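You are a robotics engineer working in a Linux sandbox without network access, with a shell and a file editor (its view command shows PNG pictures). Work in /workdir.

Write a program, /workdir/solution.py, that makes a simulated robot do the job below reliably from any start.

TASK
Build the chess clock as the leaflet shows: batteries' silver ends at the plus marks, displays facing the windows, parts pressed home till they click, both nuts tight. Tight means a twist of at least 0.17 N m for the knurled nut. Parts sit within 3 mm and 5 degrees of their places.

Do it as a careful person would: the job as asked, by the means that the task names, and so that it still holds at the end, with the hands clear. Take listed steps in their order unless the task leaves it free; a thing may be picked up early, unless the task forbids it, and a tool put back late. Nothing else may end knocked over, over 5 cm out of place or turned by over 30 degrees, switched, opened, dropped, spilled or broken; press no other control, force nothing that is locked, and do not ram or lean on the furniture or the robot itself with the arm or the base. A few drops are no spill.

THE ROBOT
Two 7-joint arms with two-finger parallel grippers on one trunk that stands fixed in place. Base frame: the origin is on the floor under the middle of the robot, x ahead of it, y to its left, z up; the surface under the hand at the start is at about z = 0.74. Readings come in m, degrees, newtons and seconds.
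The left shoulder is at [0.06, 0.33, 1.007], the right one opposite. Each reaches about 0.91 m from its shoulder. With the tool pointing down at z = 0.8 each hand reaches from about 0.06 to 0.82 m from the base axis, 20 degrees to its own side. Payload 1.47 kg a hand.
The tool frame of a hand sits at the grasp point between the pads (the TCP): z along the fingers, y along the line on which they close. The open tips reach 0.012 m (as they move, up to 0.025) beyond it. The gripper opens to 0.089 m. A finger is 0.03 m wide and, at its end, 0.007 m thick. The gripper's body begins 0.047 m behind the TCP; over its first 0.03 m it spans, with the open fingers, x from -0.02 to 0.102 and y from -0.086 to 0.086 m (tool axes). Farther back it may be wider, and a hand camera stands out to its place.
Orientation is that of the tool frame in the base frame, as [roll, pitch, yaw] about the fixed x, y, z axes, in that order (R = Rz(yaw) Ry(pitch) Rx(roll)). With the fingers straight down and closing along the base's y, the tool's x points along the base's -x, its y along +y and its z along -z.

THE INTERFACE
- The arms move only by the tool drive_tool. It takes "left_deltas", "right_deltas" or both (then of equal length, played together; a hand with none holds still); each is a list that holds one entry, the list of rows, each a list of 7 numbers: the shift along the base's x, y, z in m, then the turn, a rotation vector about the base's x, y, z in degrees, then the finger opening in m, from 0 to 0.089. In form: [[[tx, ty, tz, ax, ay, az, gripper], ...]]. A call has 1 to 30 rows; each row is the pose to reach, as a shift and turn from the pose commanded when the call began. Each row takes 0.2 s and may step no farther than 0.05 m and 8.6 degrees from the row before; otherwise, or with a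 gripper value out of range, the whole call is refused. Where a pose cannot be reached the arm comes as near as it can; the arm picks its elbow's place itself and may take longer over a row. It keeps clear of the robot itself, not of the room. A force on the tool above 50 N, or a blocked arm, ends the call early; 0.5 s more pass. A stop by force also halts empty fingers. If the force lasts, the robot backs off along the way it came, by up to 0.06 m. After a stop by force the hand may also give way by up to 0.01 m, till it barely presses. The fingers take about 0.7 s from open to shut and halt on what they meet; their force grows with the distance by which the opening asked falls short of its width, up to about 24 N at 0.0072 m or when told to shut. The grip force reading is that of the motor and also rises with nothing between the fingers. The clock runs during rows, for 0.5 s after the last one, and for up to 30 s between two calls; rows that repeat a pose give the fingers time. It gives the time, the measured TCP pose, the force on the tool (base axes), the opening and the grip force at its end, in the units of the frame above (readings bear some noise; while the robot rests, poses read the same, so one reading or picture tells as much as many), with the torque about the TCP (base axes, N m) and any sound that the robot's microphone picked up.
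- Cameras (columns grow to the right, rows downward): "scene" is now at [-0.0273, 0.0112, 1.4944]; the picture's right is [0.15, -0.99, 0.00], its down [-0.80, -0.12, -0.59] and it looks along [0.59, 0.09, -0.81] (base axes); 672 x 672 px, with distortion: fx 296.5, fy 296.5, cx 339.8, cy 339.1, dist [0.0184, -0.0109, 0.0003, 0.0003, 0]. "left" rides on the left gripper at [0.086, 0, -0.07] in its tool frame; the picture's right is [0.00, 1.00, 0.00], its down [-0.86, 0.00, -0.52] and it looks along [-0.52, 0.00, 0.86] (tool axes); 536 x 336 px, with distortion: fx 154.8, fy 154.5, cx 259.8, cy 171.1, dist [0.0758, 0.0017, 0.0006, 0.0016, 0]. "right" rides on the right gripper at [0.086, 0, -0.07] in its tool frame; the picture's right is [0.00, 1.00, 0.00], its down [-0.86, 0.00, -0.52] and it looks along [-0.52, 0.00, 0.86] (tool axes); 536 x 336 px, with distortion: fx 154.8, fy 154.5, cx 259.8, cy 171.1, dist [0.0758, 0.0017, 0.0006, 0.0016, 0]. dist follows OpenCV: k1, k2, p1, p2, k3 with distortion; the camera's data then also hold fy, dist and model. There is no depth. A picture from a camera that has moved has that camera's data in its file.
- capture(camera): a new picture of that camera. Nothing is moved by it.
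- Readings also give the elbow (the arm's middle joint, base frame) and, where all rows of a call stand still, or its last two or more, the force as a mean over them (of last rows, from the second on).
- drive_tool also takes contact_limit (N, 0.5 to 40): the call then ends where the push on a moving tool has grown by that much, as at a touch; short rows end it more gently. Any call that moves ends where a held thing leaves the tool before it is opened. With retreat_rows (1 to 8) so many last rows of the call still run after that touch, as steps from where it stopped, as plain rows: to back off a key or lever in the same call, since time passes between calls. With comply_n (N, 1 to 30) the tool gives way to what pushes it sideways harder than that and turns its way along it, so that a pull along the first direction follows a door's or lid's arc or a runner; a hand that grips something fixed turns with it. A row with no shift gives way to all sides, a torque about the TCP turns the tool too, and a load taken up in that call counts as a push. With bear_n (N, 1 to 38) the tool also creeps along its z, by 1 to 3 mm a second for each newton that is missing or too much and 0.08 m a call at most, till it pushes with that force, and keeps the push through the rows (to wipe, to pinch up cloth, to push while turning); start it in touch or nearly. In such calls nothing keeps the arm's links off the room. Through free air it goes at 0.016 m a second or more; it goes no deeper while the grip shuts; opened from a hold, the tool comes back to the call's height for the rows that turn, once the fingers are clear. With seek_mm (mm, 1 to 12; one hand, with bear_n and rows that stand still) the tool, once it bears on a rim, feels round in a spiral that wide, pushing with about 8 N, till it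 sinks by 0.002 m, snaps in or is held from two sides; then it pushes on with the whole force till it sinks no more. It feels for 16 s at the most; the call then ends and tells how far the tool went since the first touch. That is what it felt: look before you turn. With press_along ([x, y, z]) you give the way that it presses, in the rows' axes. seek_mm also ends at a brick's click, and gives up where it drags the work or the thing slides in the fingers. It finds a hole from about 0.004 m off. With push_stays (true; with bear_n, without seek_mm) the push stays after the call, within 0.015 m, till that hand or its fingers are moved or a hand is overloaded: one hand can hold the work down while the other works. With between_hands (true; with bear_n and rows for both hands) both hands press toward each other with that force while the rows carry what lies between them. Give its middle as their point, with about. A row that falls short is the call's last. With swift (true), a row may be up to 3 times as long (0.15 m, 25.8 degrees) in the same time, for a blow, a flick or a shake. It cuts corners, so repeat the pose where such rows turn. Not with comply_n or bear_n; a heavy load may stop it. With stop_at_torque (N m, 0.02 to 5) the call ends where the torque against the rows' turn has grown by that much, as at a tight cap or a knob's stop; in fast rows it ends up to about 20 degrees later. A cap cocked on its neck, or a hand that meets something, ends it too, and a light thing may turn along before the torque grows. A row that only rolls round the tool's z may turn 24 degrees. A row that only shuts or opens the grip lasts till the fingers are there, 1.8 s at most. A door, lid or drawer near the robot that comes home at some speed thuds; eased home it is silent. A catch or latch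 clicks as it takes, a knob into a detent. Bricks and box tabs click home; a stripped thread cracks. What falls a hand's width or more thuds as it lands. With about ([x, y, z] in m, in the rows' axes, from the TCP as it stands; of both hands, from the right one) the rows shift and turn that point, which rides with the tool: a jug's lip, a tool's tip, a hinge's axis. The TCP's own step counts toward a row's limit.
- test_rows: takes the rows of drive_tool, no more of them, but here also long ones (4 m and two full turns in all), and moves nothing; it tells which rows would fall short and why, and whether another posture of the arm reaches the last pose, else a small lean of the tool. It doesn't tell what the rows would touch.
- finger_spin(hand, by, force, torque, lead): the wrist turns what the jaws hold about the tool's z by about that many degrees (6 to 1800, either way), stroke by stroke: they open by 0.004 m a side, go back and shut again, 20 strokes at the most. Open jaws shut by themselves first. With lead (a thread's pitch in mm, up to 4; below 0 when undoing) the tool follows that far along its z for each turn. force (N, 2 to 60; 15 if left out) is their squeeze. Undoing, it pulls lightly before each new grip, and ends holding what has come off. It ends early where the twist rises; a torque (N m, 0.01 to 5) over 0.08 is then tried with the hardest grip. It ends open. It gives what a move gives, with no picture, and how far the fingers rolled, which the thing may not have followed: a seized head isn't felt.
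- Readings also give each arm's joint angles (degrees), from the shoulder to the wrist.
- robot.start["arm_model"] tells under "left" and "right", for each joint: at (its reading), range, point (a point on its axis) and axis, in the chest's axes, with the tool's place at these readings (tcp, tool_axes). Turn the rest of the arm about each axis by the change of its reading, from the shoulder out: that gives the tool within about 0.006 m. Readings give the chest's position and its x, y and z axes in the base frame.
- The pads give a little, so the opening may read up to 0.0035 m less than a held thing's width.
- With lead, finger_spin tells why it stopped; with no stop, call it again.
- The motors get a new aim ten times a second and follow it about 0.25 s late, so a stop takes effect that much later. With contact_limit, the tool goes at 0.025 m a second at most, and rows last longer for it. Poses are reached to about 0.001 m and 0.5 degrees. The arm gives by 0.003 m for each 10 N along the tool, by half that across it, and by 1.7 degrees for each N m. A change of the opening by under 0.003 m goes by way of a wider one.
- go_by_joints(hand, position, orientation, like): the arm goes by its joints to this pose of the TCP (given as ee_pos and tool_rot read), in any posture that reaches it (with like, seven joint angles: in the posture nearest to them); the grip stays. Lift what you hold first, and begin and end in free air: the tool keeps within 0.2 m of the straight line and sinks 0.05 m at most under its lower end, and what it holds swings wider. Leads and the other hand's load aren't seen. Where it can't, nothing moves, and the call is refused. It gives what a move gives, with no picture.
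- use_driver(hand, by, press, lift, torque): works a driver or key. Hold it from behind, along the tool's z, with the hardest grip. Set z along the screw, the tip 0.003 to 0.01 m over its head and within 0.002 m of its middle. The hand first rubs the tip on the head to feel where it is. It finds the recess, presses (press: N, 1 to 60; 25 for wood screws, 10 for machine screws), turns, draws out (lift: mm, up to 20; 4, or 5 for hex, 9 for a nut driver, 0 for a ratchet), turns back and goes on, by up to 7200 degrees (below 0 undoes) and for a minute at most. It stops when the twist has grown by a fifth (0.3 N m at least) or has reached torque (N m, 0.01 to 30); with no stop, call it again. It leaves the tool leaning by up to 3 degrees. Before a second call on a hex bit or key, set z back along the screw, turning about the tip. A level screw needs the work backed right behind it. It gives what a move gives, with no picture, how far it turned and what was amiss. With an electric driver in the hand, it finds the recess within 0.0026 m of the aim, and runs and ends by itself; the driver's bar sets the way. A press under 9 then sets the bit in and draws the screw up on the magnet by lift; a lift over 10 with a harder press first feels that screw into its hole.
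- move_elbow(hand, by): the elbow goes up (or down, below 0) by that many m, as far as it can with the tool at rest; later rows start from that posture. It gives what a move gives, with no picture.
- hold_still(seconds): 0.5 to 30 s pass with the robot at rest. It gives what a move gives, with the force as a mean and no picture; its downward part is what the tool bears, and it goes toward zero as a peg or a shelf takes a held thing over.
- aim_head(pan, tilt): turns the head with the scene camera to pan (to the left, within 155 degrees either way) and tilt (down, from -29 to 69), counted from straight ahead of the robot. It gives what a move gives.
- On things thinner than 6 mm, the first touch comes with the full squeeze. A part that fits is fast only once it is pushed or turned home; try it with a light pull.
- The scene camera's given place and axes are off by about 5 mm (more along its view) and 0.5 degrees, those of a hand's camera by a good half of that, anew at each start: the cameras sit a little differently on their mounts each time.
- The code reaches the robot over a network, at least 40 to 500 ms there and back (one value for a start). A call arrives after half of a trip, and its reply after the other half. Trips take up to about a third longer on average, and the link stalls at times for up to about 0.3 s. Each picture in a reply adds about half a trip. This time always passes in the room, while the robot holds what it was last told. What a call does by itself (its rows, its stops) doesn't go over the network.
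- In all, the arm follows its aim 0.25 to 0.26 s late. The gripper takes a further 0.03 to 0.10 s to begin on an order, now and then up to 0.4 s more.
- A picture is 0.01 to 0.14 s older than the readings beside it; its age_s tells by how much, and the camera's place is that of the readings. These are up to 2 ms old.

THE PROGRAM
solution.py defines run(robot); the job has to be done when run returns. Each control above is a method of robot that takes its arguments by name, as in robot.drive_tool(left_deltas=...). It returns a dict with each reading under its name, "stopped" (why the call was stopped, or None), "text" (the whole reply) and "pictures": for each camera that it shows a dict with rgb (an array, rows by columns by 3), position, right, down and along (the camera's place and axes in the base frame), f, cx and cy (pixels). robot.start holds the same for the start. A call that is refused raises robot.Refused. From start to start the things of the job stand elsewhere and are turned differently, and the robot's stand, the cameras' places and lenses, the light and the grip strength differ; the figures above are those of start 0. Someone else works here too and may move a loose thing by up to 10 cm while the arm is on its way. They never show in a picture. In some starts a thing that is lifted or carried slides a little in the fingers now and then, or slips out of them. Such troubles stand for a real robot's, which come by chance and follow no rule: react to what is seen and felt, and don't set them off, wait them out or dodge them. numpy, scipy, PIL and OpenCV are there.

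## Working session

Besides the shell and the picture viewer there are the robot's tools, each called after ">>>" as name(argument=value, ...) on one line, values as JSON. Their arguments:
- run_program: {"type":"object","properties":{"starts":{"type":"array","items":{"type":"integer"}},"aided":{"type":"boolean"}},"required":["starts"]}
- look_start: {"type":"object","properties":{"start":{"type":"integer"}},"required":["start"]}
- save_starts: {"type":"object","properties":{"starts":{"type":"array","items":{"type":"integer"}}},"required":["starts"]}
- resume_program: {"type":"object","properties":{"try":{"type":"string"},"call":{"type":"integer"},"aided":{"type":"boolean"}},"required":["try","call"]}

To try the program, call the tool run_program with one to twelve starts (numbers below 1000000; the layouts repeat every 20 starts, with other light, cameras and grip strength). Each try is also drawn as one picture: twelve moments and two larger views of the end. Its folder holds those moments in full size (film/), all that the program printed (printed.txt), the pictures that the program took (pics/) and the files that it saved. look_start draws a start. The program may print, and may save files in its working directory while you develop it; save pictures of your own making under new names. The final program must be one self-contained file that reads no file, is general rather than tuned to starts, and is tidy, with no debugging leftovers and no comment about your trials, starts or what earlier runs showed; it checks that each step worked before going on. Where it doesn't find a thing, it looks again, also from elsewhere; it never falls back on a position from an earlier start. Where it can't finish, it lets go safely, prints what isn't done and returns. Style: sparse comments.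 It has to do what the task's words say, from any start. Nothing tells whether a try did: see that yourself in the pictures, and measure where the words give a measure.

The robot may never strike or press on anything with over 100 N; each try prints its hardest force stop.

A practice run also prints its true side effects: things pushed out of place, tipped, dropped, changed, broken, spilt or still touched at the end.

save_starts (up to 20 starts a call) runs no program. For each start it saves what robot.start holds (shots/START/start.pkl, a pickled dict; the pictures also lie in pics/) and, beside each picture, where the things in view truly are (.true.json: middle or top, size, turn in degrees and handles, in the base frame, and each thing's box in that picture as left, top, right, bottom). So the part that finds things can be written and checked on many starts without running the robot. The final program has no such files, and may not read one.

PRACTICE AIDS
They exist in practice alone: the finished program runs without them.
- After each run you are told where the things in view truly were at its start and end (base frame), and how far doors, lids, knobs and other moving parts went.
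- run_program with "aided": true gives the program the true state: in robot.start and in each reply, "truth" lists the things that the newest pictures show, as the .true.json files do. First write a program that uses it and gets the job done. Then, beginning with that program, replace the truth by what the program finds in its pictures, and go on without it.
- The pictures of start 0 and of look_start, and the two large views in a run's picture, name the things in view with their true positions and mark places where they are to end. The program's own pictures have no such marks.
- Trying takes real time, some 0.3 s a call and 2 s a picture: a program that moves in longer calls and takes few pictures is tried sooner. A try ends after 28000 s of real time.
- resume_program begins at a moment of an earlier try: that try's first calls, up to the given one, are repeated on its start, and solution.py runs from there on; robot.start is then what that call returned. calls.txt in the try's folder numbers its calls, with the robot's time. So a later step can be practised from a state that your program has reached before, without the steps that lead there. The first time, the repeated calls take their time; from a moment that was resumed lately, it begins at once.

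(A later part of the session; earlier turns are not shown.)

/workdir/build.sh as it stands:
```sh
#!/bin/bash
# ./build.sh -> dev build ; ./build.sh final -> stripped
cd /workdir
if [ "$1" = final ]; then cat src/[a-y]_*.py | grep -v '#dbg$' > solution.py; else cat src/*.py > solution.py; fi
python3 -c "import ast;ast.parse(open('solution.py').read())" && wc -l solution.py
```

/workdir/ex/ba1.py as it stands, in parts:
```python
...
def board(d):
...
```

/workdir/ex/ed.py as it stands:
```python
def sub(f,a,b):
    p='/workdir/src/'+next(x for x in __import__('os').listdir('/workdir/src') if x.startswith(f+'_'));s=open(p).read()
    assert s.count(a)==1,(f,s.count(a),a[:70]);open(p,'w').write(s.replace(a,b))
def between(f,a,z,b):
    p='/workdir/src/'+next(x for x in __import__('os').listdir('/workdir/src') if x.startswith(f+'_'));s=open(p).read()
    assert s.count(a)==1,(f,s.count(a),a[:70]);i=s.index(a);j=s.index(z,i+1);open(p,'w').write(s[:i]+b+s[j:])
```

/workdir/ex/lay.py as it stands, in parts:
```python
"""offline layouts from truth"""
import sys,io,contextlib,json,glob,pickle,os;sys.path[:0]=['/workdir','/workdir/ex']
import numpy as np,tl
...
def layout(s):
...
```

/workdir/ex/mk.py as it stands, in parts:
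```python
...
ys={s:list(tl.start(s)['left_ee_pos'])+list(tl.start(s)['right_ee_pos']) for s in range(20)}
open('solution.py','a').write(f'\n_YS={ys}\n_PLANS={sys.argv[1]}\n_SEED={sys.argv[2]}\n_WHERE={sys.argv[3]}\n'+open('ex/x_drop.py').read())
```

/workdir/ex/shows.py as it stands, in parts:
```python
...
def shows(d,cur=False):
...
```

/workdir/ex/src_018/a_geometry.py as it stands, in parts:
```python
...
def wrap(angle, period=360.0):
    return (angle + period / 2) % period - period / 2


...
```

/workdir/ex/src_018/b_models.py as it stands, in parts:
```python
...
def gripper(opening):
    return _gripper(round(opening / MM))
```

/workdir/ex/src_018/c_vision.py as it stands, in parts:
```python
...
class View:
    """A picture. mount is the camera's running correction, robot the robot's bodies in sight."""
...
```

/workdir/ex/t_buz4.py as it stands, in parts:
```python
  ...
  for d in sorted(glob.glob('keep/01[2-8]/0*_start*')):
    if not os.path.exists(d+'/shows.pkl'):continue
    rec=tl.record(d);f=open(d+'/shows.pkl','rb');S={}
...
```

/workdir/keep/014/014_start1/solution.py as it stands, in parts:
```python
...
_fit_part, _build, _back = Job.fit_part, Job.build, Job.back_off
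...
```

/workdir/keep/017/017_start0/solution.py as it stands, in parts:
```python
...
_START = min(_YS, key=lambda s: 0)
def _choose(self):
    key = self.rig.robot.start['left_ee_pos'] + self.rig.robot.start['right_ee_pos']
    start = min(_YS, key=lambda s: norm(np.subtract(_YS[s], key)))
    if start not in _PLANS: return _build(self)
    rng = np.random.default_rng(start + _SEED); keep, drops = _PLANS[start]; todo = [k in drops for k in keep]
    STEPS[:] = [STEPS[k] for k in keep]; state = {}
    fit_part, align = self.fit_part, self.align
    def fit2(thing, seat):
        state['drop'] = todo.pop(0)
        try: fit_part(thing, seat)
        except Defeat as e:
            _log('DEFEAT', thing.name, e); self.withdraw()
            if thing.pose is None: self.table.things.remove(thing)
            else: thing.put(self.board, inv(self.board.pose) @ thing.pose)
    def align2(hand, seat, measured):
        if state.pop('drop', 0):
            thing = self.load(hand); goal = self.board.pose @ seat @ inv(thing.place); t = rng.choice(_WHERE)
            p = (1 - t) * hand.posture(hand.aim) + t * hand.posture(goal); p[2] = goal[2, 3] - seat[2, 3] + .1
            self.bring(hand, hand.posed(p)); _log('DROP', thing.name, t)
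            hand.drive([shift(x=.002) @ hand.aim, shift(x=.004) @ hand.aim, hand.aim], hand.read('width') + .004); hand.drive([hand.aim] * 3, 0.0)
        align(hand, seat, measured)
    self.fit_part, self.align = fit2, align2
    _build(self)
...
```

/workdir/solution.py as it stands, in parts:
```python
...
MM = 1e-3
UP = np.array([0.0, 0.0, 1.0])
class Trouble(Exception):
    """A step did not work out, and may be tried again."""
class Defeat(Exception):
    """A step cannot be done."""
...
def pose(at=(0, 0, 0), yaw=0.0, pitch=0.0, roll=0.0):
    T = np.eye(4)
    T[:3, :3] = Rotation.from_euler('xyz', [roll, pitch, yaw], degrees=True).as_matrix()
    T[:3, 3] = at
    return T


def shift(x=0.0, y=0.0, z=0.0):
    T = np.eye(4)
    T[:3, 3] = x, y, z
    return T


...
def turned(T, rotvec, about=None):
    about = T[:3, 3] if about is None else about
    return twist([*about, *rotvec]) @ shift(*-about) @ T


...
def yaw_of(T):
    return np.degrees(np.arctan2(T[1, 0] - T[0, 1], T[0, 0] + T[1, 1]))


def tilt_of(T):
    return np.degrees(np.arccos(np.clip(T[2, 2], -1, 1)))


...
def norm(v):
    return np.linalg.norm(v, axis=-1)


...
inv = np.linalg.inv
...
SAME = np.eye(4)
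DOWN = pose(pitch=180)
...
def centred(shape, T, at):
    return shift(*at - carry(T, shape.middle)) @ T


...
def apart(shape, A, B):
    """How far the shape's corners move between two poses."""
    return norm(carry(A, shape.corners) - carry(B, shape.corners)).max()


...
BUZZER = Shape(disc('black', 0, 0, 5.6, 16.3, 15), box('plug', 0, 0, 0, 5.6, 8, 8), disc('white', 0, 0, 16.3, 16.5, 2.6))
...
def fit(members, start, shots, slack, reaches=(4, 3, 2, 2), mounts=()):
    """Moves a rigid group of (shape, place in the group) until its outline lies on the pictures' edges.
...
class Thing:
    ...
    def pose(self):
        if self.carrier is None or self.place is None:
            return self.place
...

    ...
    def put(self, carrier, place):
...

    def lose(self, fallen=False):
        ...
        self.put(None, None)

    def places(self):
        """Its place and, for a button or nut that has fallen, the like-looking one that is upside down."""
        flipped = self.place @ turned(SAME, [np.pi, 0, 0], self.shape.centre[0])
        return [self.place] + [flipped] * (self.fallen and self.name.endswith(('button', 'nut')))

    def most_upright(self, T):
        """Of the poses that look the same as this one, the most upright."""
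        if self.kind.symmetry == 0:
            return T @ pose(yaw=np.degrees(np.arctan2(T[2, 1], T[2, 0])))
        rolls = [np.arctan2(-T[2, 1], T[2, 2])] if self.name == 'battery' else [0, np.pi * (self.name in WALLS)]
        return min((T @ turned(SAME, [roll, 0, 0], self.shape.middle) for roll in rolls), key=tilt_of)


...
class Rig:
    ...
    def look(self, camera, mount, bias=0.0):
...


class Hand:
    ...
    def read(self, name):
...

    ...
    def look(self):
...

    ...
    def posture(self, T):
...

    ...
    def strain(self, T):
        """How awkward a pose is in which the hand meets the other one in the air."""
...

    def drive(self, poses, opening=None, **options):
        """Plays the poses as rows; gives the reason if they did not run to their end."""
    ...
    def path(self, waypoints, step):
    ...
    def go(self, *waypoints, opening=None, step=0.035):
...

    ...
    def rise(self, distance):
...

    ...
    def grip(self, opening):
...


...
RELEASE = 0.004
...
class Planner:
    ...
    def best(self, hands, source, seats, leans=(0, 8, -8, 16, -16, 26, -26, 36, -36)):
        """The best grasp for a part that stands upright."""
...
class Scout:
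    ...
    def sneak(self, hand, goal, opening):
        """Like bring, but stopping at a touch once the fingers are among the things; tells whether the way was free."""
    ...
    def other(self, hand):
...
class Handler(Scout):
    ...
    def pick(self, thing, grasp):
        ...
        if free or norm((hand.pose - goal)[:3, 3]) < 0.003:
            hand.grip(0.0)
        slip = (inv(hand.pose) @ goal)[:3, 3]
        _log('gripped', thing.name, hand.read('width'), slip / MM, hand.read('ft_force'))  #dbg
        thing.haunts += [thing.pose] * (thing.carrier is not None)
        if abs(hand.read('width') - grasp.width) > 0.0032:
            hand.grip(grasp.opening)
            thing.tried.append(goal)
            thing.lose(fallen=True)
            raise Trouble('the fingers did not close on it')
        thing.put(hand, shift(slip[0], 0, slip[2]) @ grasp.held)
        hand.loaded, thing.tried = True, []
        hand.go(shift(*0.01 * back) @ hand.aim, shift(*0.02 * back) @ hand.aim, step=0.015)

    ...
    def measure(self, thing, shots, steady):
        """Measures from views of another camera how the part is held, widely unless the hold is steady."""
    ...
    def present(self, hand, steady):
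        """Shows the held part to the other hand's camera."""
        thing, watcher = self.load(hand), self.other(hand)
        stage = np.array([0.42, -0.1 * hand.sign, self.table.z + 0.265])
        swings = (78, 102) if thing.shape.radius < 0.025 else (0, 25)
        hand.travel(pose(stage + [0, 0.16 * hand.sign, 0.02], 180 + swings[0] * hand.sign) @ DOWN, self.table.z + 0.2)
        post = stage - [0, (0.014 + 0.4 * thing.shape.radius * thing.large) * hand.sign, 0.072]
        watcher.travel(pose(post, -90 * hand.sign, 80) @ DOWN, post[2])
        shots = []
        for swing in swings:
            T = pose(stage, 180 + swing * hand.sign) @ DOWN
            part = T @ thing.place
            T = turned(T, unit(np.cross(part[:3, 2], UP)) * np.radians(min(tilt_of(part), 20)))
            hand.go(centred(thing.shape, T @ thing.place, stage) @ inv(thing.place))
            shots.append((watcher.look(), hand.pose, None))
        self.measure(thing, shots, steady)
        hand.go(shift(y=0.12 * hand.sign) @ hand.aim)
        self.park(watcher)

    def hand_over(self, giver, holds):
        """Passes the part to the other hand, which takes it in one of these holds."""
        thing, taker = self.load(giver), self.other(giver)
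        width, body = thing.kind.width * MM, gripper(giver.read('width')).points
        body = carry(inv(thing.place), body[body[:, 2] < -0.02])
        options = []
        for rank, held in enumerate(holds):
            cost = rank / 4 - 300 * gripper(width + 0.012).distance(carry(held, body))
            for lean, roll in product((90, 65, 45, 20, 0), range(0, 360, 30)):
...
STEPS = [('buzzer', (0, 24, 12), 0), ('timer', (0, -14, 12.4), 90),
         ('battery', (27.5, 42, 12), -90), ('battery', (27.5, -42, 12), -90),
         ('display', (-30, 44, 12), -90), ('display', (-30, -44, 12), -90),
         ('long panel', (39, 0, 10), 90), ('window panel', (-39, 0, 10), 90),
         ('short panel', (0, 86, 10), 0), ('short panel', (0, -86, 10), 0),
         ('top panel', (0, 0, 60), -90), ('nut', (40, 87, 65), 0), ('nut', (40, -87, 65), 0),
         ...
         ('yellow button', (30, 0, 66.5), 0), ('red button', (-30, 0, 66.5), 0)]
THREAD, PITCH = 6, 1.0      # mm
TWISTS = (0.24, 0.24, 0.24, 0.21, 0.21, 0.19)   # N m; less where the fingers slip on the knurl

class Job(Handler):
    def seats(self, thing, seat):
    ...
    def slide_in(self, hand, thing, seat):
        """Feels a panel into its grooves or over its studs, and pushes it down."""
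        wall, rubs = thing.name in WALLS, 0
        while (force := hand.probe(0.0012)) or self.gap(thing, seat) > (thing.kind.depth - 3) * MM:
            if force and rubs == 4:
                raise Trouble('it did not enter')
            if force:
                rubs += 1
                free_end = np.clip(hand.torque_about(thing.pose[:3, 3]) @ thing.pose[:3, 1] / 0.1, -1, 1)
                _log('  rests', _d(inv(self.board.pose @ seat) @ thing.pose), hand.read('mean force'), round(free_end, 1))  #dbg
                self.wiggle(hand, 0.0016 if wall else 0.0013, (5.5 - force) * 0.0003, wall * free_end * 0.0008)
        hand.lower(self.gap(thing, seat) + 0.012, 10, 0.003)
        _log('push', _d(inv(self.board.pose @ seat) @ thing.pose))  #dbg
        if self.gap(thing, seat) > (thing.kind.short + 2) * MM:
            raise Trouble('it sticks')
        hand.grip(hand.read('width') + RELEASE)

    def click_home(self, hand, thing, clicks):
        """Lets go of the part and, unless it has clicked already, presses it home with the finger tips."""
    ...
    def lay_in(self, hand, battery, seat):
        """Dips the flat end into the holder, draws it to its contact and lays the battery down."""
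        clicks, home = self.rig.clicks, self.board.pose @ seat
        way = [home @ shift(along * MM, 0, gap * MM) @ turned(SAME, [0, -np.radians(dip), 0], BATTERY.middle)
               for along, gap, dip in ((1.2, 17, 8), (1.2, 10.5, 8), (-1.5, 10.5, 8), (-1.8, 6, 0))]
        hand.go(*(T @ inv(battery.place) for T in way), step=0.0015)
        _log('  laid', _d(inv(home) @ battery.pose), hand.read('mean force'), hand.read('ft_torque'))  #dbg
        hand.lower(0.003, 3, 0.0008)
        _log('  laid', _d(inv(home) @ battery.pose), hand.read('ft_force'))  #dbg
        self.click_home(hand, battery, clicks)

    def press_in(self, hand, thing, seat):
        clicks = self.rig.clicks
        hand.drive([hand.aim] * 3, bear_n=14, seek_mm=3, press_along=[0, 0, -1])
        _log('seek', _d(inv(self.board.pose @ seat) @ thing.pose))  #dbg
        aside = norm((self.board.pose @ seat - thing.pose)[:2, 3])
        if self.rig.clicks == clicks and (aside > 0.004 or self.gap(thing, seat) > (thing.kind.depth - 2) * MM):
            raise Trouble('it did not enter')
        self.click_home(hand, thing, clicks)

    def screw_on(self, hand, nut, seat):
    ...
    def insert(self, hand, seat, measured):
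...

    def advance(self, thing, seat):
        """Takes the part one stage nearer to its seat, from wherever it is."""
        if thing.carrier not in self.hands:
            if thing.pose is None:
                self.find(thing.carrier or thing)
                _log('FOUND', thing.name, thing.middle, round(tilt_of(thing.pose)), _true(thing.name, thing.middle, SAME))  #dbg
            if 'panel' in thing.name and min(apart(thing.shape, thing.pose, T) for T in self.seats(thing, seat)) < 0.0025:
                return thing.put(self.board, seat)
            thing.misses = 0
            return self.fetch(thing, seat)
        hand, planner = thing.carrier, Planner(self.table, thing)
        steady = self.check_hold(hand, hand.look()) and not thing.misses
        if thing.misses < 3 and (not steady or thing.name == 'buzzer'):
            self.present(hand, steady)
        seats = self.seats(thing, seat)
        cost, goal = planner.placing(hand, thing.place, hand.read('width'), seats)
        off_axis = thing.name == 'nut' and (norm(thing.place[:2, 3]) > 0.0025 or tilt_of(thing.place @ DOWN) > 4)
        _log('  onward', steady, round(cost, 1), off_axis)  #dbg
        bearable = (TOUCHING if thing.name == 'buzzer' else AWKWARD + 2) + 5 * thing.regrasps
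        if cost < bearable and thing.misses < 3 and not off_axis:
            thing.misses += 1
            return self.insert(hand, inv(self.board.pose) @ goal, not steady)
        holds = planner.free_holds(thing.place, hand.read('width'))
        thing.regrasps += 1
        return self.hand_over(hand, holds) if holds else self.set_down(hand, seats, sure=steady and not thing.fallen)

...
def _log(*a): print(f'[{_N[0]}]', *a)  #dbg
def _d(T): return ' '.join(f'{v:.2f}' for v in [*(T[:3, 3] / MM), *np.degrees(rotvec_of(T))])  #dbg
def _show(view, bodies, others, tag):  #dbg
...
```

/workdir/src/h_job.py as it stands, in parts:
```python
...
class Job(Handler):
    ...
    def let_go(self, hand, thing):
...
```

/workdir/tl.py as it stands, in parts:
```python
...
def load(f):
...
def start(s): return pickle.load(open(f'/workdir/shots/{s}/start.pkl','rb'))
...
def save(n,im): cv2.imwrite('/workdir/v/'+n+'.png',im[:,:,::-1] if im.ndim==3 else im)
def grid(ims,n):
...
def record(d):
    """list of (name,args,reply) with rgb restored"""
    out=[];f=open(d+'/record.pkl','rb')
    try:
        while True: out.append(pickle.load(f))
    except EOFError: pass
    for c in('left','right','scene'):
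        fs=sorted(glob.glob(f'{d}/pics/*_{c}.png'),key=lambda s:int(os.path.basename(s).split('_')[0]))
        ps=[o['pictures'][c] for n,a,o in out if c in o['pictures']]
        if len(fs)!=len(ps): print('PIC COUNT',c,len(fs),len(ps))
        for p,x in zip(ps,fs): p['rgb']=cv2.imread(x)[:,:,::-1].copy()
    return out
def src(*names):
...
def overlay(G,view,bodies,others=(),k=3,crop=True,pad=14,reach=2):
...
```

```bash
cd /workdir && python3 - <<'E'
import sys;sys.path.insert(0,'/workdir/ex')
from ed import *
sub('h',"        clicks, home = self.rig.clicks, self.board.pose @ seat\n","        home = self.board.pose @ seat\n")
sub('h',"        self.click_home(hand, battery, clicks)\n","        self.let_go(hand, battery)\n        self.click_home(hand, battery)\n")
sub('h',"        clicks = self.rig.clicks\n","")
sub('h',"if self.rig.clicks == clicks and (aside","if not self.rig.clicked and (aside")
sub('h',"        self.click_home(hand, thing, clicks)\n","        self.let_go(hand, thing)\n        self.click_home(hand, thing)\n")
sub('h',"""            raise Trouble('it sticks')
        hand.grip(hand.read('width') + RELEASE)
""","""            raise Trouble('it sticks')
        self.let_go(hand, thing)
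""")
sub('h',"""            thing.lose(fallen=True)
            raise Trouble('it did not click home')""","""            thing.lose(fallen=True)
            thing.misses = MISSES
            raise Trouble('it did not click home')""")
sub('h',"THREAD, PITCH = 6, 1.0      # mm\n","MISSES = 3                  # failed attempts at its seat after which a part is picked up afresh\nTHREAD, PITCH = 6, 1.0      # mm\n")
sub('h',"""            if 'panel' in thing.name and min(apart(thing.shape, thing.pose, T) for T in self.seats(thing, seat)) < 0.0025:
                return thing.put(self.board, seat)
""","""            if thing.misses < MISSES and self.lodged(thing, seat):
                return self.finish(thing, seat)
""")
sub('h',"if thing.misses < 3 and (not steady","if thing.misses < MISSES and (not steady")
sub('h',"and thing.misses < 3 and not off_axis","and thing.misses < MISSES and not off_axis")
sub('h',"    def advance(self, thing, seat):",'''    def lodged(self, thing, seat):
        """Whether the part has dropped straight into its seat and lacks no more than the last push."""
        gap = 0 if 'panel' in thing.name else np.clip(self.gap(thing, seat), 0, 0.6 * thing.kind.depth * MM)
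        goals = [self.board.pose @ seat @ pose(gap * UP, yaw) for yaw in range(0, 360, thing.symmetry or 3)]
        return thing.name != 'nut' and min(apart(thing.shape, thing.pose, T) for T in goals) < 0.0028

    def finish(self, thing, seat):
        """Presses a lodged part home."""
        _log('LODGED', thing.name)  #dbg
        if 'panel' not in thing.name:
            grasp = Planner(self.table, thing).best(self.hands, thing.pose, [thing.pose])
            if grasp.hand is None:
                raise Defeat('neither hand can get at it')
            self.sneak(grasp.hand, shift(z=0.03) @ thing.pose @ grasp.tool, 0.0)
            self.click_home(grasp.hand, thing)
            grasp.hand.rise(0.08)
        thing.put(self.board, seat)

    def advance(self, thing, seat):''')
between('d',"    def places(self):","    def most_upright",'''    def places(self):
        """Its place and the like-looking ones: a display facing backward, a fallen button or nut upside down."""
        axes = [UP] * (self.name == 'display') + [SAME[0, :3]] * (self.fallen and self.name.endswith(('button', 'nut')))
        return [self.place] + [self.place @ turned(SAME, np.pi * axis, self.shape.centre[0]) for axis in axes]

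''')
sub('h',"""        self.measure(thing, shots, steady)
        hand.go(shift(y=0.12 * hand.sign) @ hand.aim)
""","""        self.measure(thing, shots, steady)
        away = shift(y=0.12 * hand.sign) @ hand.aim
        if thing.name == 'buzzer' and tilt_of(thing.place @ DOWN) < 20:
            self.gauge_plug(hand, thing, stage)
        hand.go(away)
""")
sub('h',"    def hand_over(self, giver, holds):",'''    def gauge_plug(self, hand, buzzer, stage):
        """Measures from a view of its underside how the buzzer's square plug is turned."""
        for lean, up in ((60, 0), (90, 0), (90, 0.012)):
            T = pose(yaw=-90 * hand.sign, pitch=-lean) @ DOWN
            hand.go(centred(BUZZER, T @ buzzer.place, stage + up * UP) @ inv(buzzer.place))
            view = self.other(hand).look()
            result = fit([(BUZZER, SAME)], SAME, [(view, buzzer.pose, None)], np.array([0.002, 0.002, 0.002, 0.3, 0.3, 20]),
                         (5, 4, 3, 3, 2, 2))
            _log('  plug', round(result.support, 2), result.count, _d(result.pose))  #dbg
            _show(view, [(BUZZER, buzzer.pose)], [], 'plug')  #dbg
        if result.support > 0.6:
            buzzer.place = buzzer.place @ pose(yaw=yaw_of(result.pose))

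    def hand_over(self, giver, holds):''')
E
python3 - <<'E'
import sys;sys.path[:0]=['/workdir','/workdir/ex']
from lay import *
job=layout(1)
for hand in job.hands:
    stage=np.array([0.42,-0.1*hand.sign,1.005])
    for T in [pose(stage,180+102*hand.sign)@DOWN,pose(stage,yaw=-90*hand.sign,pitch=-60)@DOWN,pose(stage,yaw=-90*hand.sign,pitch=-90)@DOWN]:
        print(hand.side,hand.posture(T),T[:3,2],T[:3,0],hand.strain(T))
E
./build.sh && echo "del STEPS[1:]" >> solution.py
```

```text
left [  0.42  -0.1    1.   332.05  -0.    -0.  ] [ 0. -0. -1.] [-0.21  0.98 -0.  ] 3.6506155092475248
left [  0.42  -0.1    1.   320.05 -60.    -0.  ] [ 0.   -0.87 -0.5 ] [-0.    0.5  -0.87] 0.28045150186748236
left [  0.42  -0.1    1.   320.05 -90.    -0.  ] [ 0. -1. -0.] [ 0.  0. -1.] 0.04285669356288385
right [ 0.42  0.1   1.   27.94  0.   -0.  ] [ 0.  0. -1.] [-0.21 -0.98 -0.  ] 3.651875460539991
right [ 0.42  0.1   1.   39.94 60.   -0.  ] [ 0.    0.87 -0.5 ] [-0.   -0.5  -0.87] 0.28063537702684177
right [ 0.42  0.1   1.   39.94 90.   -0.  ] [ 0.  1. -0.] [ 0. -0. -1.] 0.04290164128803264
1954 solution.py
```

```bash
cd /workdir && ./build.sh && python3 - <<'E'
import tl
ys=[list(tl.start(s)['left_ee_pos'])+list(tl.start(s)['right_ee_pos']) for s in (9,6)]
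open('solution.py','a').write(f'\n_YS={ys}\n'+'''
def _choose(self):
    key = self.rig.robot.start['left_ee_pos'] + self.rig.robot.start['right_ee_pos']
    if min(norm(np.subtract(y, key)) for y in _YS) > .002:
        del STEPS[1:]
        return _build(self)
    STEPS[:] = [STEPS[k] for k in (0, 1, 2, 3, 13, 16)]
    align, done = self.align, set()
    def align2(hand, seat, measured):
        align(hand, seat, measured)
        thing = self.load(hand)
        if thing.name != 'buzzer' and thing not in done:
            done.add(thing); _log('DROP', thing.name)
            hand.drive([hand.aim] * 3, hand.read('width') + .004); hand.drive([shift(z=.03) @ hand.aim] * 3); hand.drive([hand.aim] * 5, 0.0)
    self.align = align2
    _build(self)
_build, Job.build = Job.build, _choose
''')
E
```

```text
1954 solution.py
```

>>> run_program(starts=[9,6,21,28,37,44], aided=true)

```text
start 9: the program ran to its end; ended at 2193 s after 717 calls; force stops 0; side effects: none; picture: runs/022_start9/film.png
truly, at the start (base frame, m): window panel middle [0.65, 0.265, 0.769], turned -102.0 degrees; long panel middle [0.699, 0.254, 0.769], turned -102.0 degrees; short panel middle [0.613, 0.327, 0.769], turned -102.0 degrees; short panel middle [0.59, 0.225, 0.769], turned -102.0 degrees; top panel middle [0.792, -0.205, 0.749], turned 67.0 degrees; timer module middle [0.609, -0.126, 0.747], turned 16.0 degrees; buzzer middle [0.541, -0.012, 0.748], turned -20.0 degrees; battery middle [0.451, 0.059, 0.747], turned 137.0 degrees; display module middle [0.531, 0.282, 0.762], turned -90.0 degrees; battery middle [0.539, 0.471, 0.747], turned -19.0 degrees; display module middle [0.531, 0.196, 0.762], turned -90.0 degrees; knurled nut middle [0.442,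 -0.216, 0.746], turned 74.0 degrees; knurled nut middle [0.582, -0.303, 0.746], turned -7.0 degrees; large button middle [0.775, 0.102, 0.748], turned 62.0 degrees; large button middle [0.827, -0.032, 0.748], turned -13.0 degrees; small button middle [0.607, -0.185, 0.748], turned 41.0 degrees
truly, at the end (base frame, m): window panel middle [0.65, 0.265, 0.769], turned -102.0 degrees; long panel middle [0.699, 0.254, 0.769], turned -102.0 degrees; short panel middle [0.613, 0.327, 0.769], turned -102.0 degrees; short panel middle [0.59, 0.225, 0.769], turned -102.0 degrees; top panel middle [0.792, -0.205, 0.749], turned 67.0 degrees; timer module middle [0.636, 0.047, 0.759], turned 91.0 degrees; buzzer middle [0.636, 0.085, 0.761], turned -91.0 degrees; battery middle [0.664, 0.019, 0.759], turned -89.0 degrees; display module middle [0.531, 0.282, 0.762], turned -90.0 degrees; battery middle [0.663, 0.103, 0.759], turned -90.0 degrees; display module middle [0.531, 0.196, 0.762], turned -90.0 degrees; knurled nut middle [0.442, -0.216, 0.746], turned 74.0 degrees; knurled nut middle [0.582, -0.303, 0.746], turned -7.0 degrees; large button middle [0.635, 0.112, 0.816], turned 67.0 degrees; large button middle [0.827, -0.032, 0.748], turned -13.0 degrees; small button middle [0.607, -0.185, 0.748], turned 41.0 degrees
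[714] LODGED white button
Stopped at the white button: neither hand can get at it. Not fitted: white button, red button

start 6: the program ran to its end; ended at 1885 s after 683 calls; force stops 0; side effects: none; picture: runs/022_start6/film.png
truly, at the start (base frame, m): window panel middle [0.734, 0.325, 0.769], turned -93.0 degrees; long panel middle [0.784, 0.323, 0.769], turned -93.0 degrees; short panel middle [0.686, 0.379, 0.769], turned -93.0 degrees; short panel middle [0.681, 0.276, 0.769], turned -93.0 degrees; top panel middle [0.739, -0.226, 0.749], turned 117.0 degrees; timer module middle [0.532, -0.267, 0.747], turned 165.0 degrees; buzzer middle [0.462, -0.387, 0.748], turned 125.0 degrees; battery middle [0.573, 0.548, 0.747], turned -59.0 degrees; display module middle [0.562, 0.3, 0.762], turned -91.0 degrees; battery middle [0.599, 0.429, 0.747], turned 7.0 degrees; display module middle [0.561, 0.214, 0.762], turned -91.0 degrees; knurled nut middle [0.551, -0.133, 0.746], turned 168.0 degrees; knurled nut middle [0.473, -0.201, 0.746], turned -31.0 degrees; large button middle [0.545, -0.05, 0.748], turned 122.0 degrees; large button middle [0.607, -0.197, 0.748], turned 98.0 degrees; small button middle [0.452, -0.006, 0.748], turned 65.0 degrees
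truly, at the end (base frame, m): window panel middle [0.734, 0.325, 0.769], turned -93.0 degrees; long panel middle [0.784, 0.323, 0.769], turned -93.0 degrees; short panel middle [0.686, 0.379, 0.769], turned -93.0 degrees; short panel middle [0.681, 0.276, 0.769], turned -93.0 degrees; top panel middle [0.739, -0.226, 0.749], turned 117.0 degrees; timer module middle [0.636, 0.037, 0.76], turned -91.0 degrees; buzzer middle [0.635, 0.074, 0.761], turned 99.0 degrees; battery middle [0.663, 0.008, 0.759], turned -90.0 degrees; display module middle [0.562, 0.3, 0.762], turned -91.0 degrees; battery middle [0.663, 0.092, 0.759], turned -90.0 degrees; display module middle [0.561, 0.214, 0.762], turned -91.0 degrees; knurled nut middle [0.551, -0.133, 0.746], turned 168.0 degrees; knurled nut middle [0.473, -0.201, 0.746], turned -31.0 degrees; large button middle [0.635, 0.102, 0.815], turned 140.0 degrees; large button middle [0.607, -0.197, 0.748], turned 98.0 degrees; small button middle [0.605, 0.05, 0.815], turned 69.0 degrees
[680]   pressed red button [-0.9  0.3 -0.8] True
The clock is built.

start 21: the program ran to its end; ended at 271 s after 112 calls; force stops 0; side effects: none; picture: runs/022_start21/film.png
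truly, at the start (base frame, m): window panel middle [0.514, 0.148, 0.769], turned -95.0 degrees; long panel middle [0.563, 0.144, 0.769], turned -95.0 degrees; short panel middle [0.469, 0.205, 0.769], turned -95.0 degrees; short panel middle [0.459, 0.101, 0.769], turned -95.0 degrees; top panel middle [0.55, -0.535, 0.749], turned 76.0 degrees; timer module middle [0.4, -0.155, 0.747], turned -158.0 degrees; buzzer middle [0.362, -0.545, 0.748], turned -42.0 degrees; battery middle [0.318, 0.002, 0.747], turned 11.0 degrees; display module middle [0.363, 0.159, 0.762], turned -97.0 degrees; battery middle [0.398, 0.241, 0.747], turned -35.0 degrees; display module middle [0.352, 0.074, 0.762], turned -97.0 degrees; knurled nut middle [0.447, -0.316, 0.746], turned 159.0 degrees; knurled nut middle [0.403, -0.425, 0.746], turned -64.0 degrees; large button middle [0.41, -0.257, 0.748], turned -70.0 degrees; large button middle [0.328, -0.197, 0.748], turned 125.0 degrees; small button middle [0.593, -0.223, 0.748], turned 136.0 degrees
truly, at the end (base frame, m): window panel middle [0.514, 0.148, 0.769], turned -95.0 degrees; long panel middle [0.563, 0.144, 0.769], turned -95.0 degrees; short panel middle [0.469, 0.205, 0.769], turned -95.0 degrees; short panel middle [0.459, 0.101, 0.769], turned -95.0 degrees; top panel middle [0.55, -0.535, 0.749], turned 76.0 degrees; timer module middle [0.4, -0.155, 0.747], turned -158.0 degrees; buzzer middle [0.485, -0.076, 0.761], turned 90.0 degrees; battery middle [0.318, 0.002, 0.747], turned 11.0 degrees; display module middle [0.363, 0.159, 0.762], turned -97.0 degrees; battery middle [0.398, 0.241, 0.747], turned -35.0 degrees; display module middle [0.352, 0.074, 0.762], turned -97.0 degrees; knurled nut middle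 [0.447, -0.316, 0.746], turned 159.0 degrees; knurled nut middle [0.403, -0.425, 0.746], turned -64.0 degrees; large button middle [0.41, -0.257, 0.748], turned -70.0 degrees; large button middle [0.328, -0.197, 0.748], turned 125.0 degrees; small button middle [0.593, -0.223, 0.748], turned 136.0 degrees
The clock is built.
   [110] go_by_ r {'hand': 'right', 'position': [0.4855, -0.0761, 0.9797], 'orientation': [-179.7, -0.1, 99.6], 'like': [30.915154252483603, 10, 0, 100, 0, 75, -68.68510754756875]} F[0.2, 0.3, -0.2] w0.0186

start 28: the program ran to its end; ended at 688 s after 248 calls; force stops 0; side effects: none; picture: runs/022_start28/film.png
truly, at the start (base frame, m): window panel middle [0.585, 0.204, 0.769], turned -74.0 degrees; long panel middle [0.633, 0.218, 0.769], turned -74.0 degrees; short panel middle [0.523, 0.241, 0.769], turned -74.0 degrees; short panel middle [0.551, 0.141, 0.769], turned -74.0 degrees; top panel middle [0.582, -0.334, 0.749], turned -92.0 degrees; timer module middle [0.69, -0.303, 0.747], turned -48.0 degrees; buzzer middle [0.387, -0.407, 0.748], turned 78.0 degrees; battery middle [0.45, 0.385, 0.747], turned 109.0 degrees; display module middle [0.342, 0.139, 0.762], turned -81.0 degrees; battery middle [0.453, 0.077, 0.747], turned -123.0 degrees; display module middle [0.356, 0.054, 0.762], turned -81.0 degrees; knurled nut middle [0.477, -0.334, 0.746], turned -44.0 degrees; knurled nut middle [0.469, -0.425, 0.746], turned -121.0 degrees; large button middle [0.401, -0.308, 0.748], turned 91.0 degrees; large button middle [0.593, -0.521, 0.748], turned -8.0 degrees; small button middle [0.685, -0.168, 0.748], turned 123.0 degrees
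truly, at the end (base frame, m): window panel middle [0.585, 0.204, 0.769], turned -74.0 degrees; long panel middle [0.633, 0.218, 0.769], turned -74.0 degrees; short panel middle [0.523, 0.241, 0.769], turned -74.0 degrees; short panel middle [0.551, 0.141, 0.769], turned -74.0 degrees; top panel middle [0.582, -0.334, 0.749], turned -92.0 degrees; timer module middle [0.69, -0.303, 0.747], turned -48.0 degrees; buzzer middle [0.535, -0.026, 0.761], turned -2.0 degrees; battery middle [0.45, 0.385, 0.747], turned 109.0 degrees; display module middle [0.342, 0.139, 0.762], turned -81.0 degrees; battery middle [0.453, 0.077, 0.747], turned -123.0 degrees; display module middle [0.356, 0.054, 0.762], turned -81.0 degrees; knurled nut middle [0.477, -0.334, 0.746], turned -44.0 degrees; knurled nut middle [0.469, -0.425, 0.746], turned -121.0 degrees; large button middle [0.401, -0.308, 0.748], turned 91.0 degrees; large button middle [0.593, -0.521, 0.748], turned -8.0 degrees; small button middle [0.685, -0.168, 0.748], turned 123.0 degrees
[245] DONE buzzer board 534.19 -49.58 740.00 0.00 0.00 0.10 true-est [ 0.9 -0.4  0.7]
The clock is built.

start 37: the program ran to its end; ended at 337 s after 138 calls; force stops 0; side effects: none; picture: runs/022_start37/film.png
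truly, at the start (base frame, m): window panel middle [0.614, 0.172, 0.769], turned -96.0 degrees; long panel middle [0.664, 0.166, 0.769], turned -96.0 degrees; short panel middle [0.57, 0.229, 0.769], turned -96.0 degrees; short panel middle [0.559, 0.126, 0.769], turned -96.0 degrees; top panel middle [0.662, -0.447, 0.749], turned 153.0 degrees; timer module middle [0.479, -0.02, 0.747], turned 101.0 degrees; buzzer middle [0.572, -0.237, 0.748], turned -120.0 degrees; battery middle [0.418, -0.078, 0.747], turned -95.0 degrees; display module middle [0.446, 0.137, 0.762], turned -70.0 degrees; battery middle [0.418, 0.223, 0.747], turned 113.0 degrees; display module middle [0.476, 0.057, 0.762], turned -70.0 degrees; knurled nut middle [0.508, -0.276, 0.746], turned 75.0 degrees; knurled nut middle [0.438, -0.379, 0.746], turned -166.0 degrees; large button middle [0.466, -0.136, 0.748], turned 106.0 degrees; large button middle [0.51, -0.49, 0.748], turned -169.0 degrees; small button middle [0.445, -0.426, 0.748], turned -127.0 degrees
truly, at the end (base frame, m): window panel middle [0.614, 0.172, 0.769], turned -96.0 degrees; long panel middle [0.664, 0.166, 0.769], turned -96.0 degrees; short panel middle [0.57, 0.229, 0.769], turned -96.0 degrees; short panel middle [0.559, 0.126, 0.769], turned -96.0 degrees; top panel middle [0.662, -0.447, 0.749], turned 153.0 degrees; timer module middle [0.479, -0.02, 0.747], turned 101.0 degrees; buzzer middle [0.585, -0.026, 0.761], turned 0.0 degrees; battery middle [0.418, -0.078, 0.747], turned -95.0 degrees; display module middle [0.446, 0.137, 0.762], turned -70.0 degrees; battery middle [0.418, 0.223, 0.747], turned 113.0 degrees; display module middle [0.476, 0.057, 0.762], turned -70.0 degrees; knurled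 nut middle [0.508, -0.276, 0.746], turned 75.0 degrees; knurled nut middle [0.438, -0.379, 0.746], turned -166.0 degrees; large button middle [0.466, -0.136, 0.748], turned 106.0 degrees; large button middle [0.51, -0.49, 0.748], turned -169.0 degrees; small button middle [0.445, -0.426, 0.748], turned -127.0 degrees
The clock is built.
   [136] go_by_ r {'hand': 'right', 'position': [0.5868, -0.0256, 0.979], 'orientation': [-179.7, 0.0, 91.3], 'like': [30.12812613106883, 10, 0, 100, 0, 75, -61.17187386893116]} F[0.6, -0.2, 0.3] w0.0187

start 44: the program ran to its end; ended at 304 s after 128 calls; force stops 0; side effects: none; picture: runs/022_start44/film.png
truly, at the start (base frame, m): window panel middle [0.603, 0.34, 0.769], turned -128.0 degrees; long panel middle [0.642, 0.309, 0.769], turned -128.0 degrees; short panel middle [0.595, 0.411, 0.769], turned -128.0 degrees; short panel middle [0.531, 0.33, 0.769], turned -128.0 degrees; top panel middle [0.549, -0.284, 0.749], turned -176.0 degrees; timer module middle [0.453, 0.194, 0.747], turned -83.0 degrees; buzzer middle [0.485, -0.033, 0.748], turned 95.0 degrees; battery middle [0.38, 0.569, 0.747], turned 25.0 degrees; display module middle [0.391, 0.309, 0.762], turned -89.0 degrees; battery middle [0.328, 0.275, 0.747], turned -51.0 degrees; display module middle [0.392, 0.223, 0.762], turned -89.0 degrees; knurled nut middle [0.376, -0.043, 0.746], turned -54.0 degrees; knurled nut middle [0.477, -0.074, 0.746], turned 57.0 degrees; large button middle [0.617, -0.08, 0.748], turned 128.0 degrees; large button middle [0.572, -0.135, 0.748], turned -77.0 degrees; small button middle [0.45, 0.123, 0.748], turned 20.0 degrees
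truly, at the end (base frame, m): window panel middle [0.603, 0.34, 0.769], turned -128.0 degrees; long panel middle [0.642, 0.309, 0.769], turned -128.0 degrees; short panel middle [0.595, 0.411, 0.769], turned -128.0 degrees; short panel middle [0.531, 0.33, 0.769], turned -128.0 degrees; top panel middle [0.549, -0.284, 0.749], turned -176.0 degrees; timer module middle [0.453, 0.194, 0.747], turned -83.0 degrees; buzzer middle [0.535, 0.124, 0.761], turned 89.0 degrees; battery middle [0.38, 0.569, 0.747], turned 25.0 degrees; display module middle [0.391, 0.309, 0.762], turned -89.0 degrees; battery middle [0.328, 0.275, 0.747], turned -51.0 degrees; display module middle [0.392, 0.223, 0.762], turned -89.0 degrees; knurled nut middle [0.376, -0.043, 0.746], turned -54.0 degrees; knurled nut middle [0.477, -0.074, 0.746], turned 57.0 degrees; large button middle [0.617, -0.08, 0.748], turned 128.0 degrees; large button middle [0.572, -0.135, 0.748], turned -77.0 degrees; small button middle [0.45, 0.123, 0.748], turned 20.0 degrees
The clock is built.
   [126] go_by_ r {'hand': 'right', 'position': [0.5343, 0.1236, 0.9795], 'orientation': [-179.8, 0.0, 90.7], 'like': [43.666046833050636, 10, 0, 100, 0, 75, -47.033953166949345]} F[0.8, 0.5, 0.2] w0.0186
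```

```bash
cd /workdir; mkdir -p keep/022 && cp -r runs/022_* keep/022/; cat > ex/t_plug.py <<'E'
import sys,glob,re,pickle,os;sys.path[:0]=['/workdir','/workdir/ex']
import tl,numpy as np,cv2,shows
exec(tl.src());np.set_printoptions(precision=1,suppress=True,linewidth=200)
D=[]
for d in sorted(glob.glob('keep/02[2-9]/0*_start*')):
    rec=tl.record(d);f=open(d+'/shows.pkl','rb')
    try:
        while True:
            n,vn,tag,given,mount,rob,b,o=pickle.load(f)
            if tag=='plug':D.append((os.path.basename(d),n,list(rec[vn][2]['pictures'].values())[0],given,mount,rob,b[0][1]))
    except EOFError:pass
    S=[];f=open(d+'/shows.pkl','rb')
    try:
        while True:
            n,vn,tag,given,mount,rob,b,o=pickle.load(f)
            if tag=='shown' and b[0][0]=='buzzer':S+=[(n,round(wrap(t['yaw']-yaw_of(b[0][1]),90),1)) for t in rec[vn][2].get('truth') or [] if t['name']=='buzzer']
    except EOFError:pass
    print(d,[(n,float(x)) for n,x in S]);os.system(f"grep ' plug' {d}/log.txt")
pickle.dump(D,open('ex/plug.pkl','wb'));ims=[]
for name,n,p,given,mount,rob,T in D:
    v=View(p,mount,[(gripper(w),U) for w,U in rob]);v.given=given
    im=tl.overlay(globals(),v,[(BUZZER,T)],None,k=3,pad=0).copy();im=cv2.resize(im,(170,170));cv2.putText(im,f'{name[9:]} {n}',(2,14),0,.5,(255,255,0),1);ims.append(im)
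tl.save('a',tl.grid(ims[:36],9))
E
python3 ex/t_plug.py; M=LODGED ./ev 022 9 6 28
```

```text
[90]   plug 0.93 72 -1.74 -0.33 0.72 0.01 0.02 -2.59
[92]   plug 0.74 90 0.26 0.43 -0.77 -0.01 -0.03 -5.00
[94]   plug 0.76 86 0.20 0.20 -0.35 0.02 0.00 -1.63
[88]   plug 0.91 79 -1.87 0.66 0.10 0.00 0.02 -5.53
[90]   plug 0.79 111 -1.61 0.24 -0.55 -0.02 -0.05 -4.70
[92]   plug 0.81 83 -1.53 0.87 0.17 -0.02 -0.01 -5.78
[226]   plug 0.95 75 0.11 0.13 0.74 0.01 -0.00 0.51
[228]   plug 0.93 90 0.13 -0.71 1.13 -0.03 0.00 -0.44
[230]   plug 1.0 87 0.37 -0.96 0.67 -0.10 0.01 -0.49
[81]   plug 0.94 62 -1.16 0.73 1.47 0.01 0.01 2.27
[83]   plug 0.9 88 -0.25 0.26 1.14 -0.02 -0.05 3.13
[85]   plug 0.88 82 -0.02 0.02 0.53 0.03 -0.02 4.11
[116]   plug 0.97 76 -0.85 -0.35 1.32 0.00 0.02 2.48
[118]   plug 0.78 88 0.33 -0.06 0.47 0.01 -0.06 2.58
[120]   plug 0.88 83 0.22 -0.03 0.66 0.03 -0.02 2.57
[74]   plug 0.88 65 -1.03 0.94 1.12 0.01 0.01 -0.65
[76]   plug 0.92 89 -0.09 0.40 0.37 -0.00 -0.05 -0.13
[78]   plug 0.81 86 -0.21 0.19 0.63 -0.02 -0.06 0.72
[108]   plug 0.99 74 -0.65 0.16 0.52 0.00 0.02 -0.89
[110]   plug 0.94 85 -0.09 -0.17 0.55 -0.01 -0.04 -0.68
[112]   plug 0.88 84 -0.07 -0.18 0.16 -0.00 -0.04 -0.54
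[71]   plug 0.97 69 -0.88 0.54 1.45 -0.00 0.01 4.91
[73]   plug 0.8 81 -0.10 0.12 0.53 0.02 -0.02 5.14
[75]   plug 1.0 95 0.11 0.08 0.43 -0.02 -0.03 5.06
[106]   plug 0.99 76 -0.32 0.73 0.46 0.02 0.00 3.23
[108]   plug 0.89 99 -0.40 -0.20 0.10 -0.03 -0.01 16.04
[110]   plug 1.0 82 -0.31 -0.65 0.19 0.00 0.00 16.13
[199]   plug 1.0 75 -0.38 0.54 0.68 0.02 -0.00 2.79
[201]   plug 0.92 89 -0.36 -0.27 0.42 -0.03 -0.01 3.78
[203]   plug 0.99 83 -0.20 -0.52 -0.02 -0.04 -0.02 3.97
[242]   plug 1.0 62 -0.91 0.38 0.94 0.01 0.01 2.68
[244]   plug 0.97 87 0.00 -0.29 0.54 -0.01 -0.03 1.74
[246]   plug 0.99 84 0.58 -0.53 0.14 -0.01 -0.04 1.94
[77]   plug 1.0 73 -1.15 -0.43 0.49 -0.01 0.02 2.28
[79]   plug 1.0 91 -0.73 -0.40 0.64 -0.01 -0.01 1.66
[81]   plug 1.0 87 -0.44 -0.07 0.20 -0.01 0.00 2.08
keep/022/022_start21 [(88, -3.9), (88, -4.0)]
keep/022/022_start28 [(86, -5.9), (86, -6.1), (154, 23.1), (154, 23.6), (198, 1.5), (198, 1.1), (206, 1.0), (206, 1.0), (224, -0.6), (224, -0.4)]
keep/022/022_start37 [(79, 3.2), (79, 3.1), (114, 2.9), (114, 2.7)]
keep/022/022_start44 [(72, 0.1), (72, 0.2), (106, -0.6), (106, -0.4)]
keep/022/022_start6 [(69, 4.8), (69, 4.6), (104, 3.0), (104, 2.9), (170, -14.1), (170, -14.0), (177, 0.3), (177, 0.3), (197, 3.5), (197, 3.6), (240, 1.4), (240, 1.6)]
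keep/022/022_start9 [(75, 1.4), (75, 1.5)]
== 9
[116] DROP timer
[119] TROUBLE timer it has left the fingers
[133] FOUND timer [0.634 0.040 0.765] 37 e [ 0.3 -0.5 -0.4]
[143] TROUBLE timer the fingers did not close on it
[158] FOUND timer [0.634 0.040 0.765] 34 e [ 0.1 -0.5 -0.9]
[184] FOUND timer [0.634 0.040 0.765] 37 e [ 0.3 -0.5 -0.4]
[202] FOUND timer [0.634 0.040 0.765] 35 e [ 0.3 -0.5 -0.6]
[221] FOUND timer [0.635 0.039 0.765] 29 e [-0.4 -0.9 -0.7]
[238] SETDOWN timer [ 0.467 -0.125 0.739] 0.0 3.502
[254] FOUND timer [ 0.463 -0.128 0.746] 0 e [-0.3 -0.5 0.7]
[295] DROP battery
[298] TROUBLE battery it has left the fingers
[311] FOUND battery [0.662 0.093 0.765] 1 e [ 0.3 -0.1 -0.8]
[311] LODGED battery
[334] TROUBLE battery it has moved in the fingers
[335] TROUBLE battery it has left the fingers
[353] FOUND battery [0.645 0.011 0.759] 2 e [ 0.4 -0.4 -1.2]
[373] FOUND battery [0.64 0.012 0.759] 1 e [-0. -0.9 -1.7]
[384] TROUBLE battery the fingers did not close on it
[401] FOUND battery [0.635 0.016 0.756] 0 e [-0. -0.5 0.3]
[429] FOUND battery [0.635 0.016 0.756] 0 e [ 0. -0.5 0.3]
[456] FOUND battery [0.635 0.016 0.756] 0 e [-0.1 -0.4 0.3]
[474] FOUND battery [0.632 0.017 0.756] 0 e [ 0.1 -0.1 0.3]
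[493] FOUND battery [0.633 0.016 0.756] 0 e [ 0.4 -0.4 0.3]
[515] FOUND battery [0.633 0.016 0.756] 0 e [ 0.5 -0.5 0.3]
[534] FOUND battery [0.634 0.016 0.756] 0 e [-0.1 -0.5 0.3]
[563] FOUND battery [0.634 0.017 0.756] 0 e [-0.4 -1. 0.3]
[584] FOUND battery [0.634 0.017 0.756] 0 e [ 0.4 -1. 0.3]
[610] FOUND battery [0.637 0.017 0.756] 0 e [ 0. -0.7 0.3]
[627] DROP battery
[631] TROUBLE battery it has left the fingers
[650] FOUND battery [0.664 0.018 0.766 ] 9 e [-0. -0.7 -1. ]
[697] DROP white button
[700] TROUBLE white button it has left the fingers
[714] FOUND white button [0.635 0.113 0.816] 1 e [-0.3 -1.2 -0.8]
[714] LODGED white button
Stopped at the white button: neither hand can get at it. Not fitted: white button, red button
== 6
[80] SETDOWN buzzer [ 0.467 -0.110 0.740] 8.537e-07 2.802
[115] TROUBLE buzzer it has left the fingers
[148] FOUND buzzer [0.514 0.054 0.747] 90 e [-0.4 -0.1 0.2]
[173] HANDOVER buzzer 
[183] taken 0.014
[207] TROUBLE buzzer it has left the fingers
[219] FOUND buzzer [0.543 0.049 0.748] 0 e [-0.2 0.1 -0.5]
[274] DROP timer
[277] TROUBLE timer it has left the fingers
[291] FOUND timer [0.635 0.039 0.765] 37 e [-0.1 0. -0.6]
[301] TROUBLE timer the fingers did not close on it
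[316] FOUND timer [0.635 0.038 0.765] 36 e [-0.1 0.1 -0.6]
[342] FOUND timer [0.635 0.039 0.765] 37 e [-0.1 -0. -0.5]
[360] FOUND timer [0.635 0.039 0.765] 36 e [-0. 0. -0.9]
[387] FOUND timer [0.634 0.038 0.765] 36 e [ 0.1 0.1 -0.7]
[406] FOUND timer [0.635 0.038 0.764] 20 e [ 0.4 0.8 -0.8]
[423] FOUND timer [0.636 0.038 0.765] 27 e [ 0.2 0.6 -0.3]
[448] FOUND timer [0.638 0.038 0.764] 0 e [-1.1 -0.4 -0.9]
[472] FOUND timer [0.636 0.038 0.764] 0 e [-0.6 -0.4 0.1]
[496] FOUND timer [0.631 0.037 0.766] 32 e [-0.6 0. -0.6]
[533] DROP battery
[536] TROUBLE battery it has left the fingers
[550] FOUND battery [0.663 0.092 0.765] 0 e [-0.2 0.6 -0.8]
[550] LODGED battery
[574] DROP battery
[577] TROUBLE battery it has left the fingers
[590] FOUND battery [0.662 0.008 0.765] 3 e [-0.1 -0. -0.6]
[590] LODGED battery
[611] DROP white button
[614] TROUBLE white button it has left the fingers
[628] FOUND white button [0.635 0.102 0.816] 1 e [-0. 0. -0.4]
[628] LODGED white button
[652] DROP red button
[655] TROUBLE red button it has left the fingers
[671] FOUND red button [0.605 0.049 0.816] 1 e [-0.3 1.1 -0.4]
[671] LODGED red button
== 28
[98] TROUBLE buzzer it has left the fingers
[130] FOUND buzzer [0.492 0.075 0.747] 90 e [ 0.6 -0.5 0.5]
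[157] SETDOWN buzzer [ 0.366 -0.202 0.74 ] 92.100 36.000
[174] FOUND buzzer [ 0.367 -0.201 0.747] 90 e [ 0.5 -0.8 0.5]
[201] HANDOVER buzzer 
[210] taken 0.014
```

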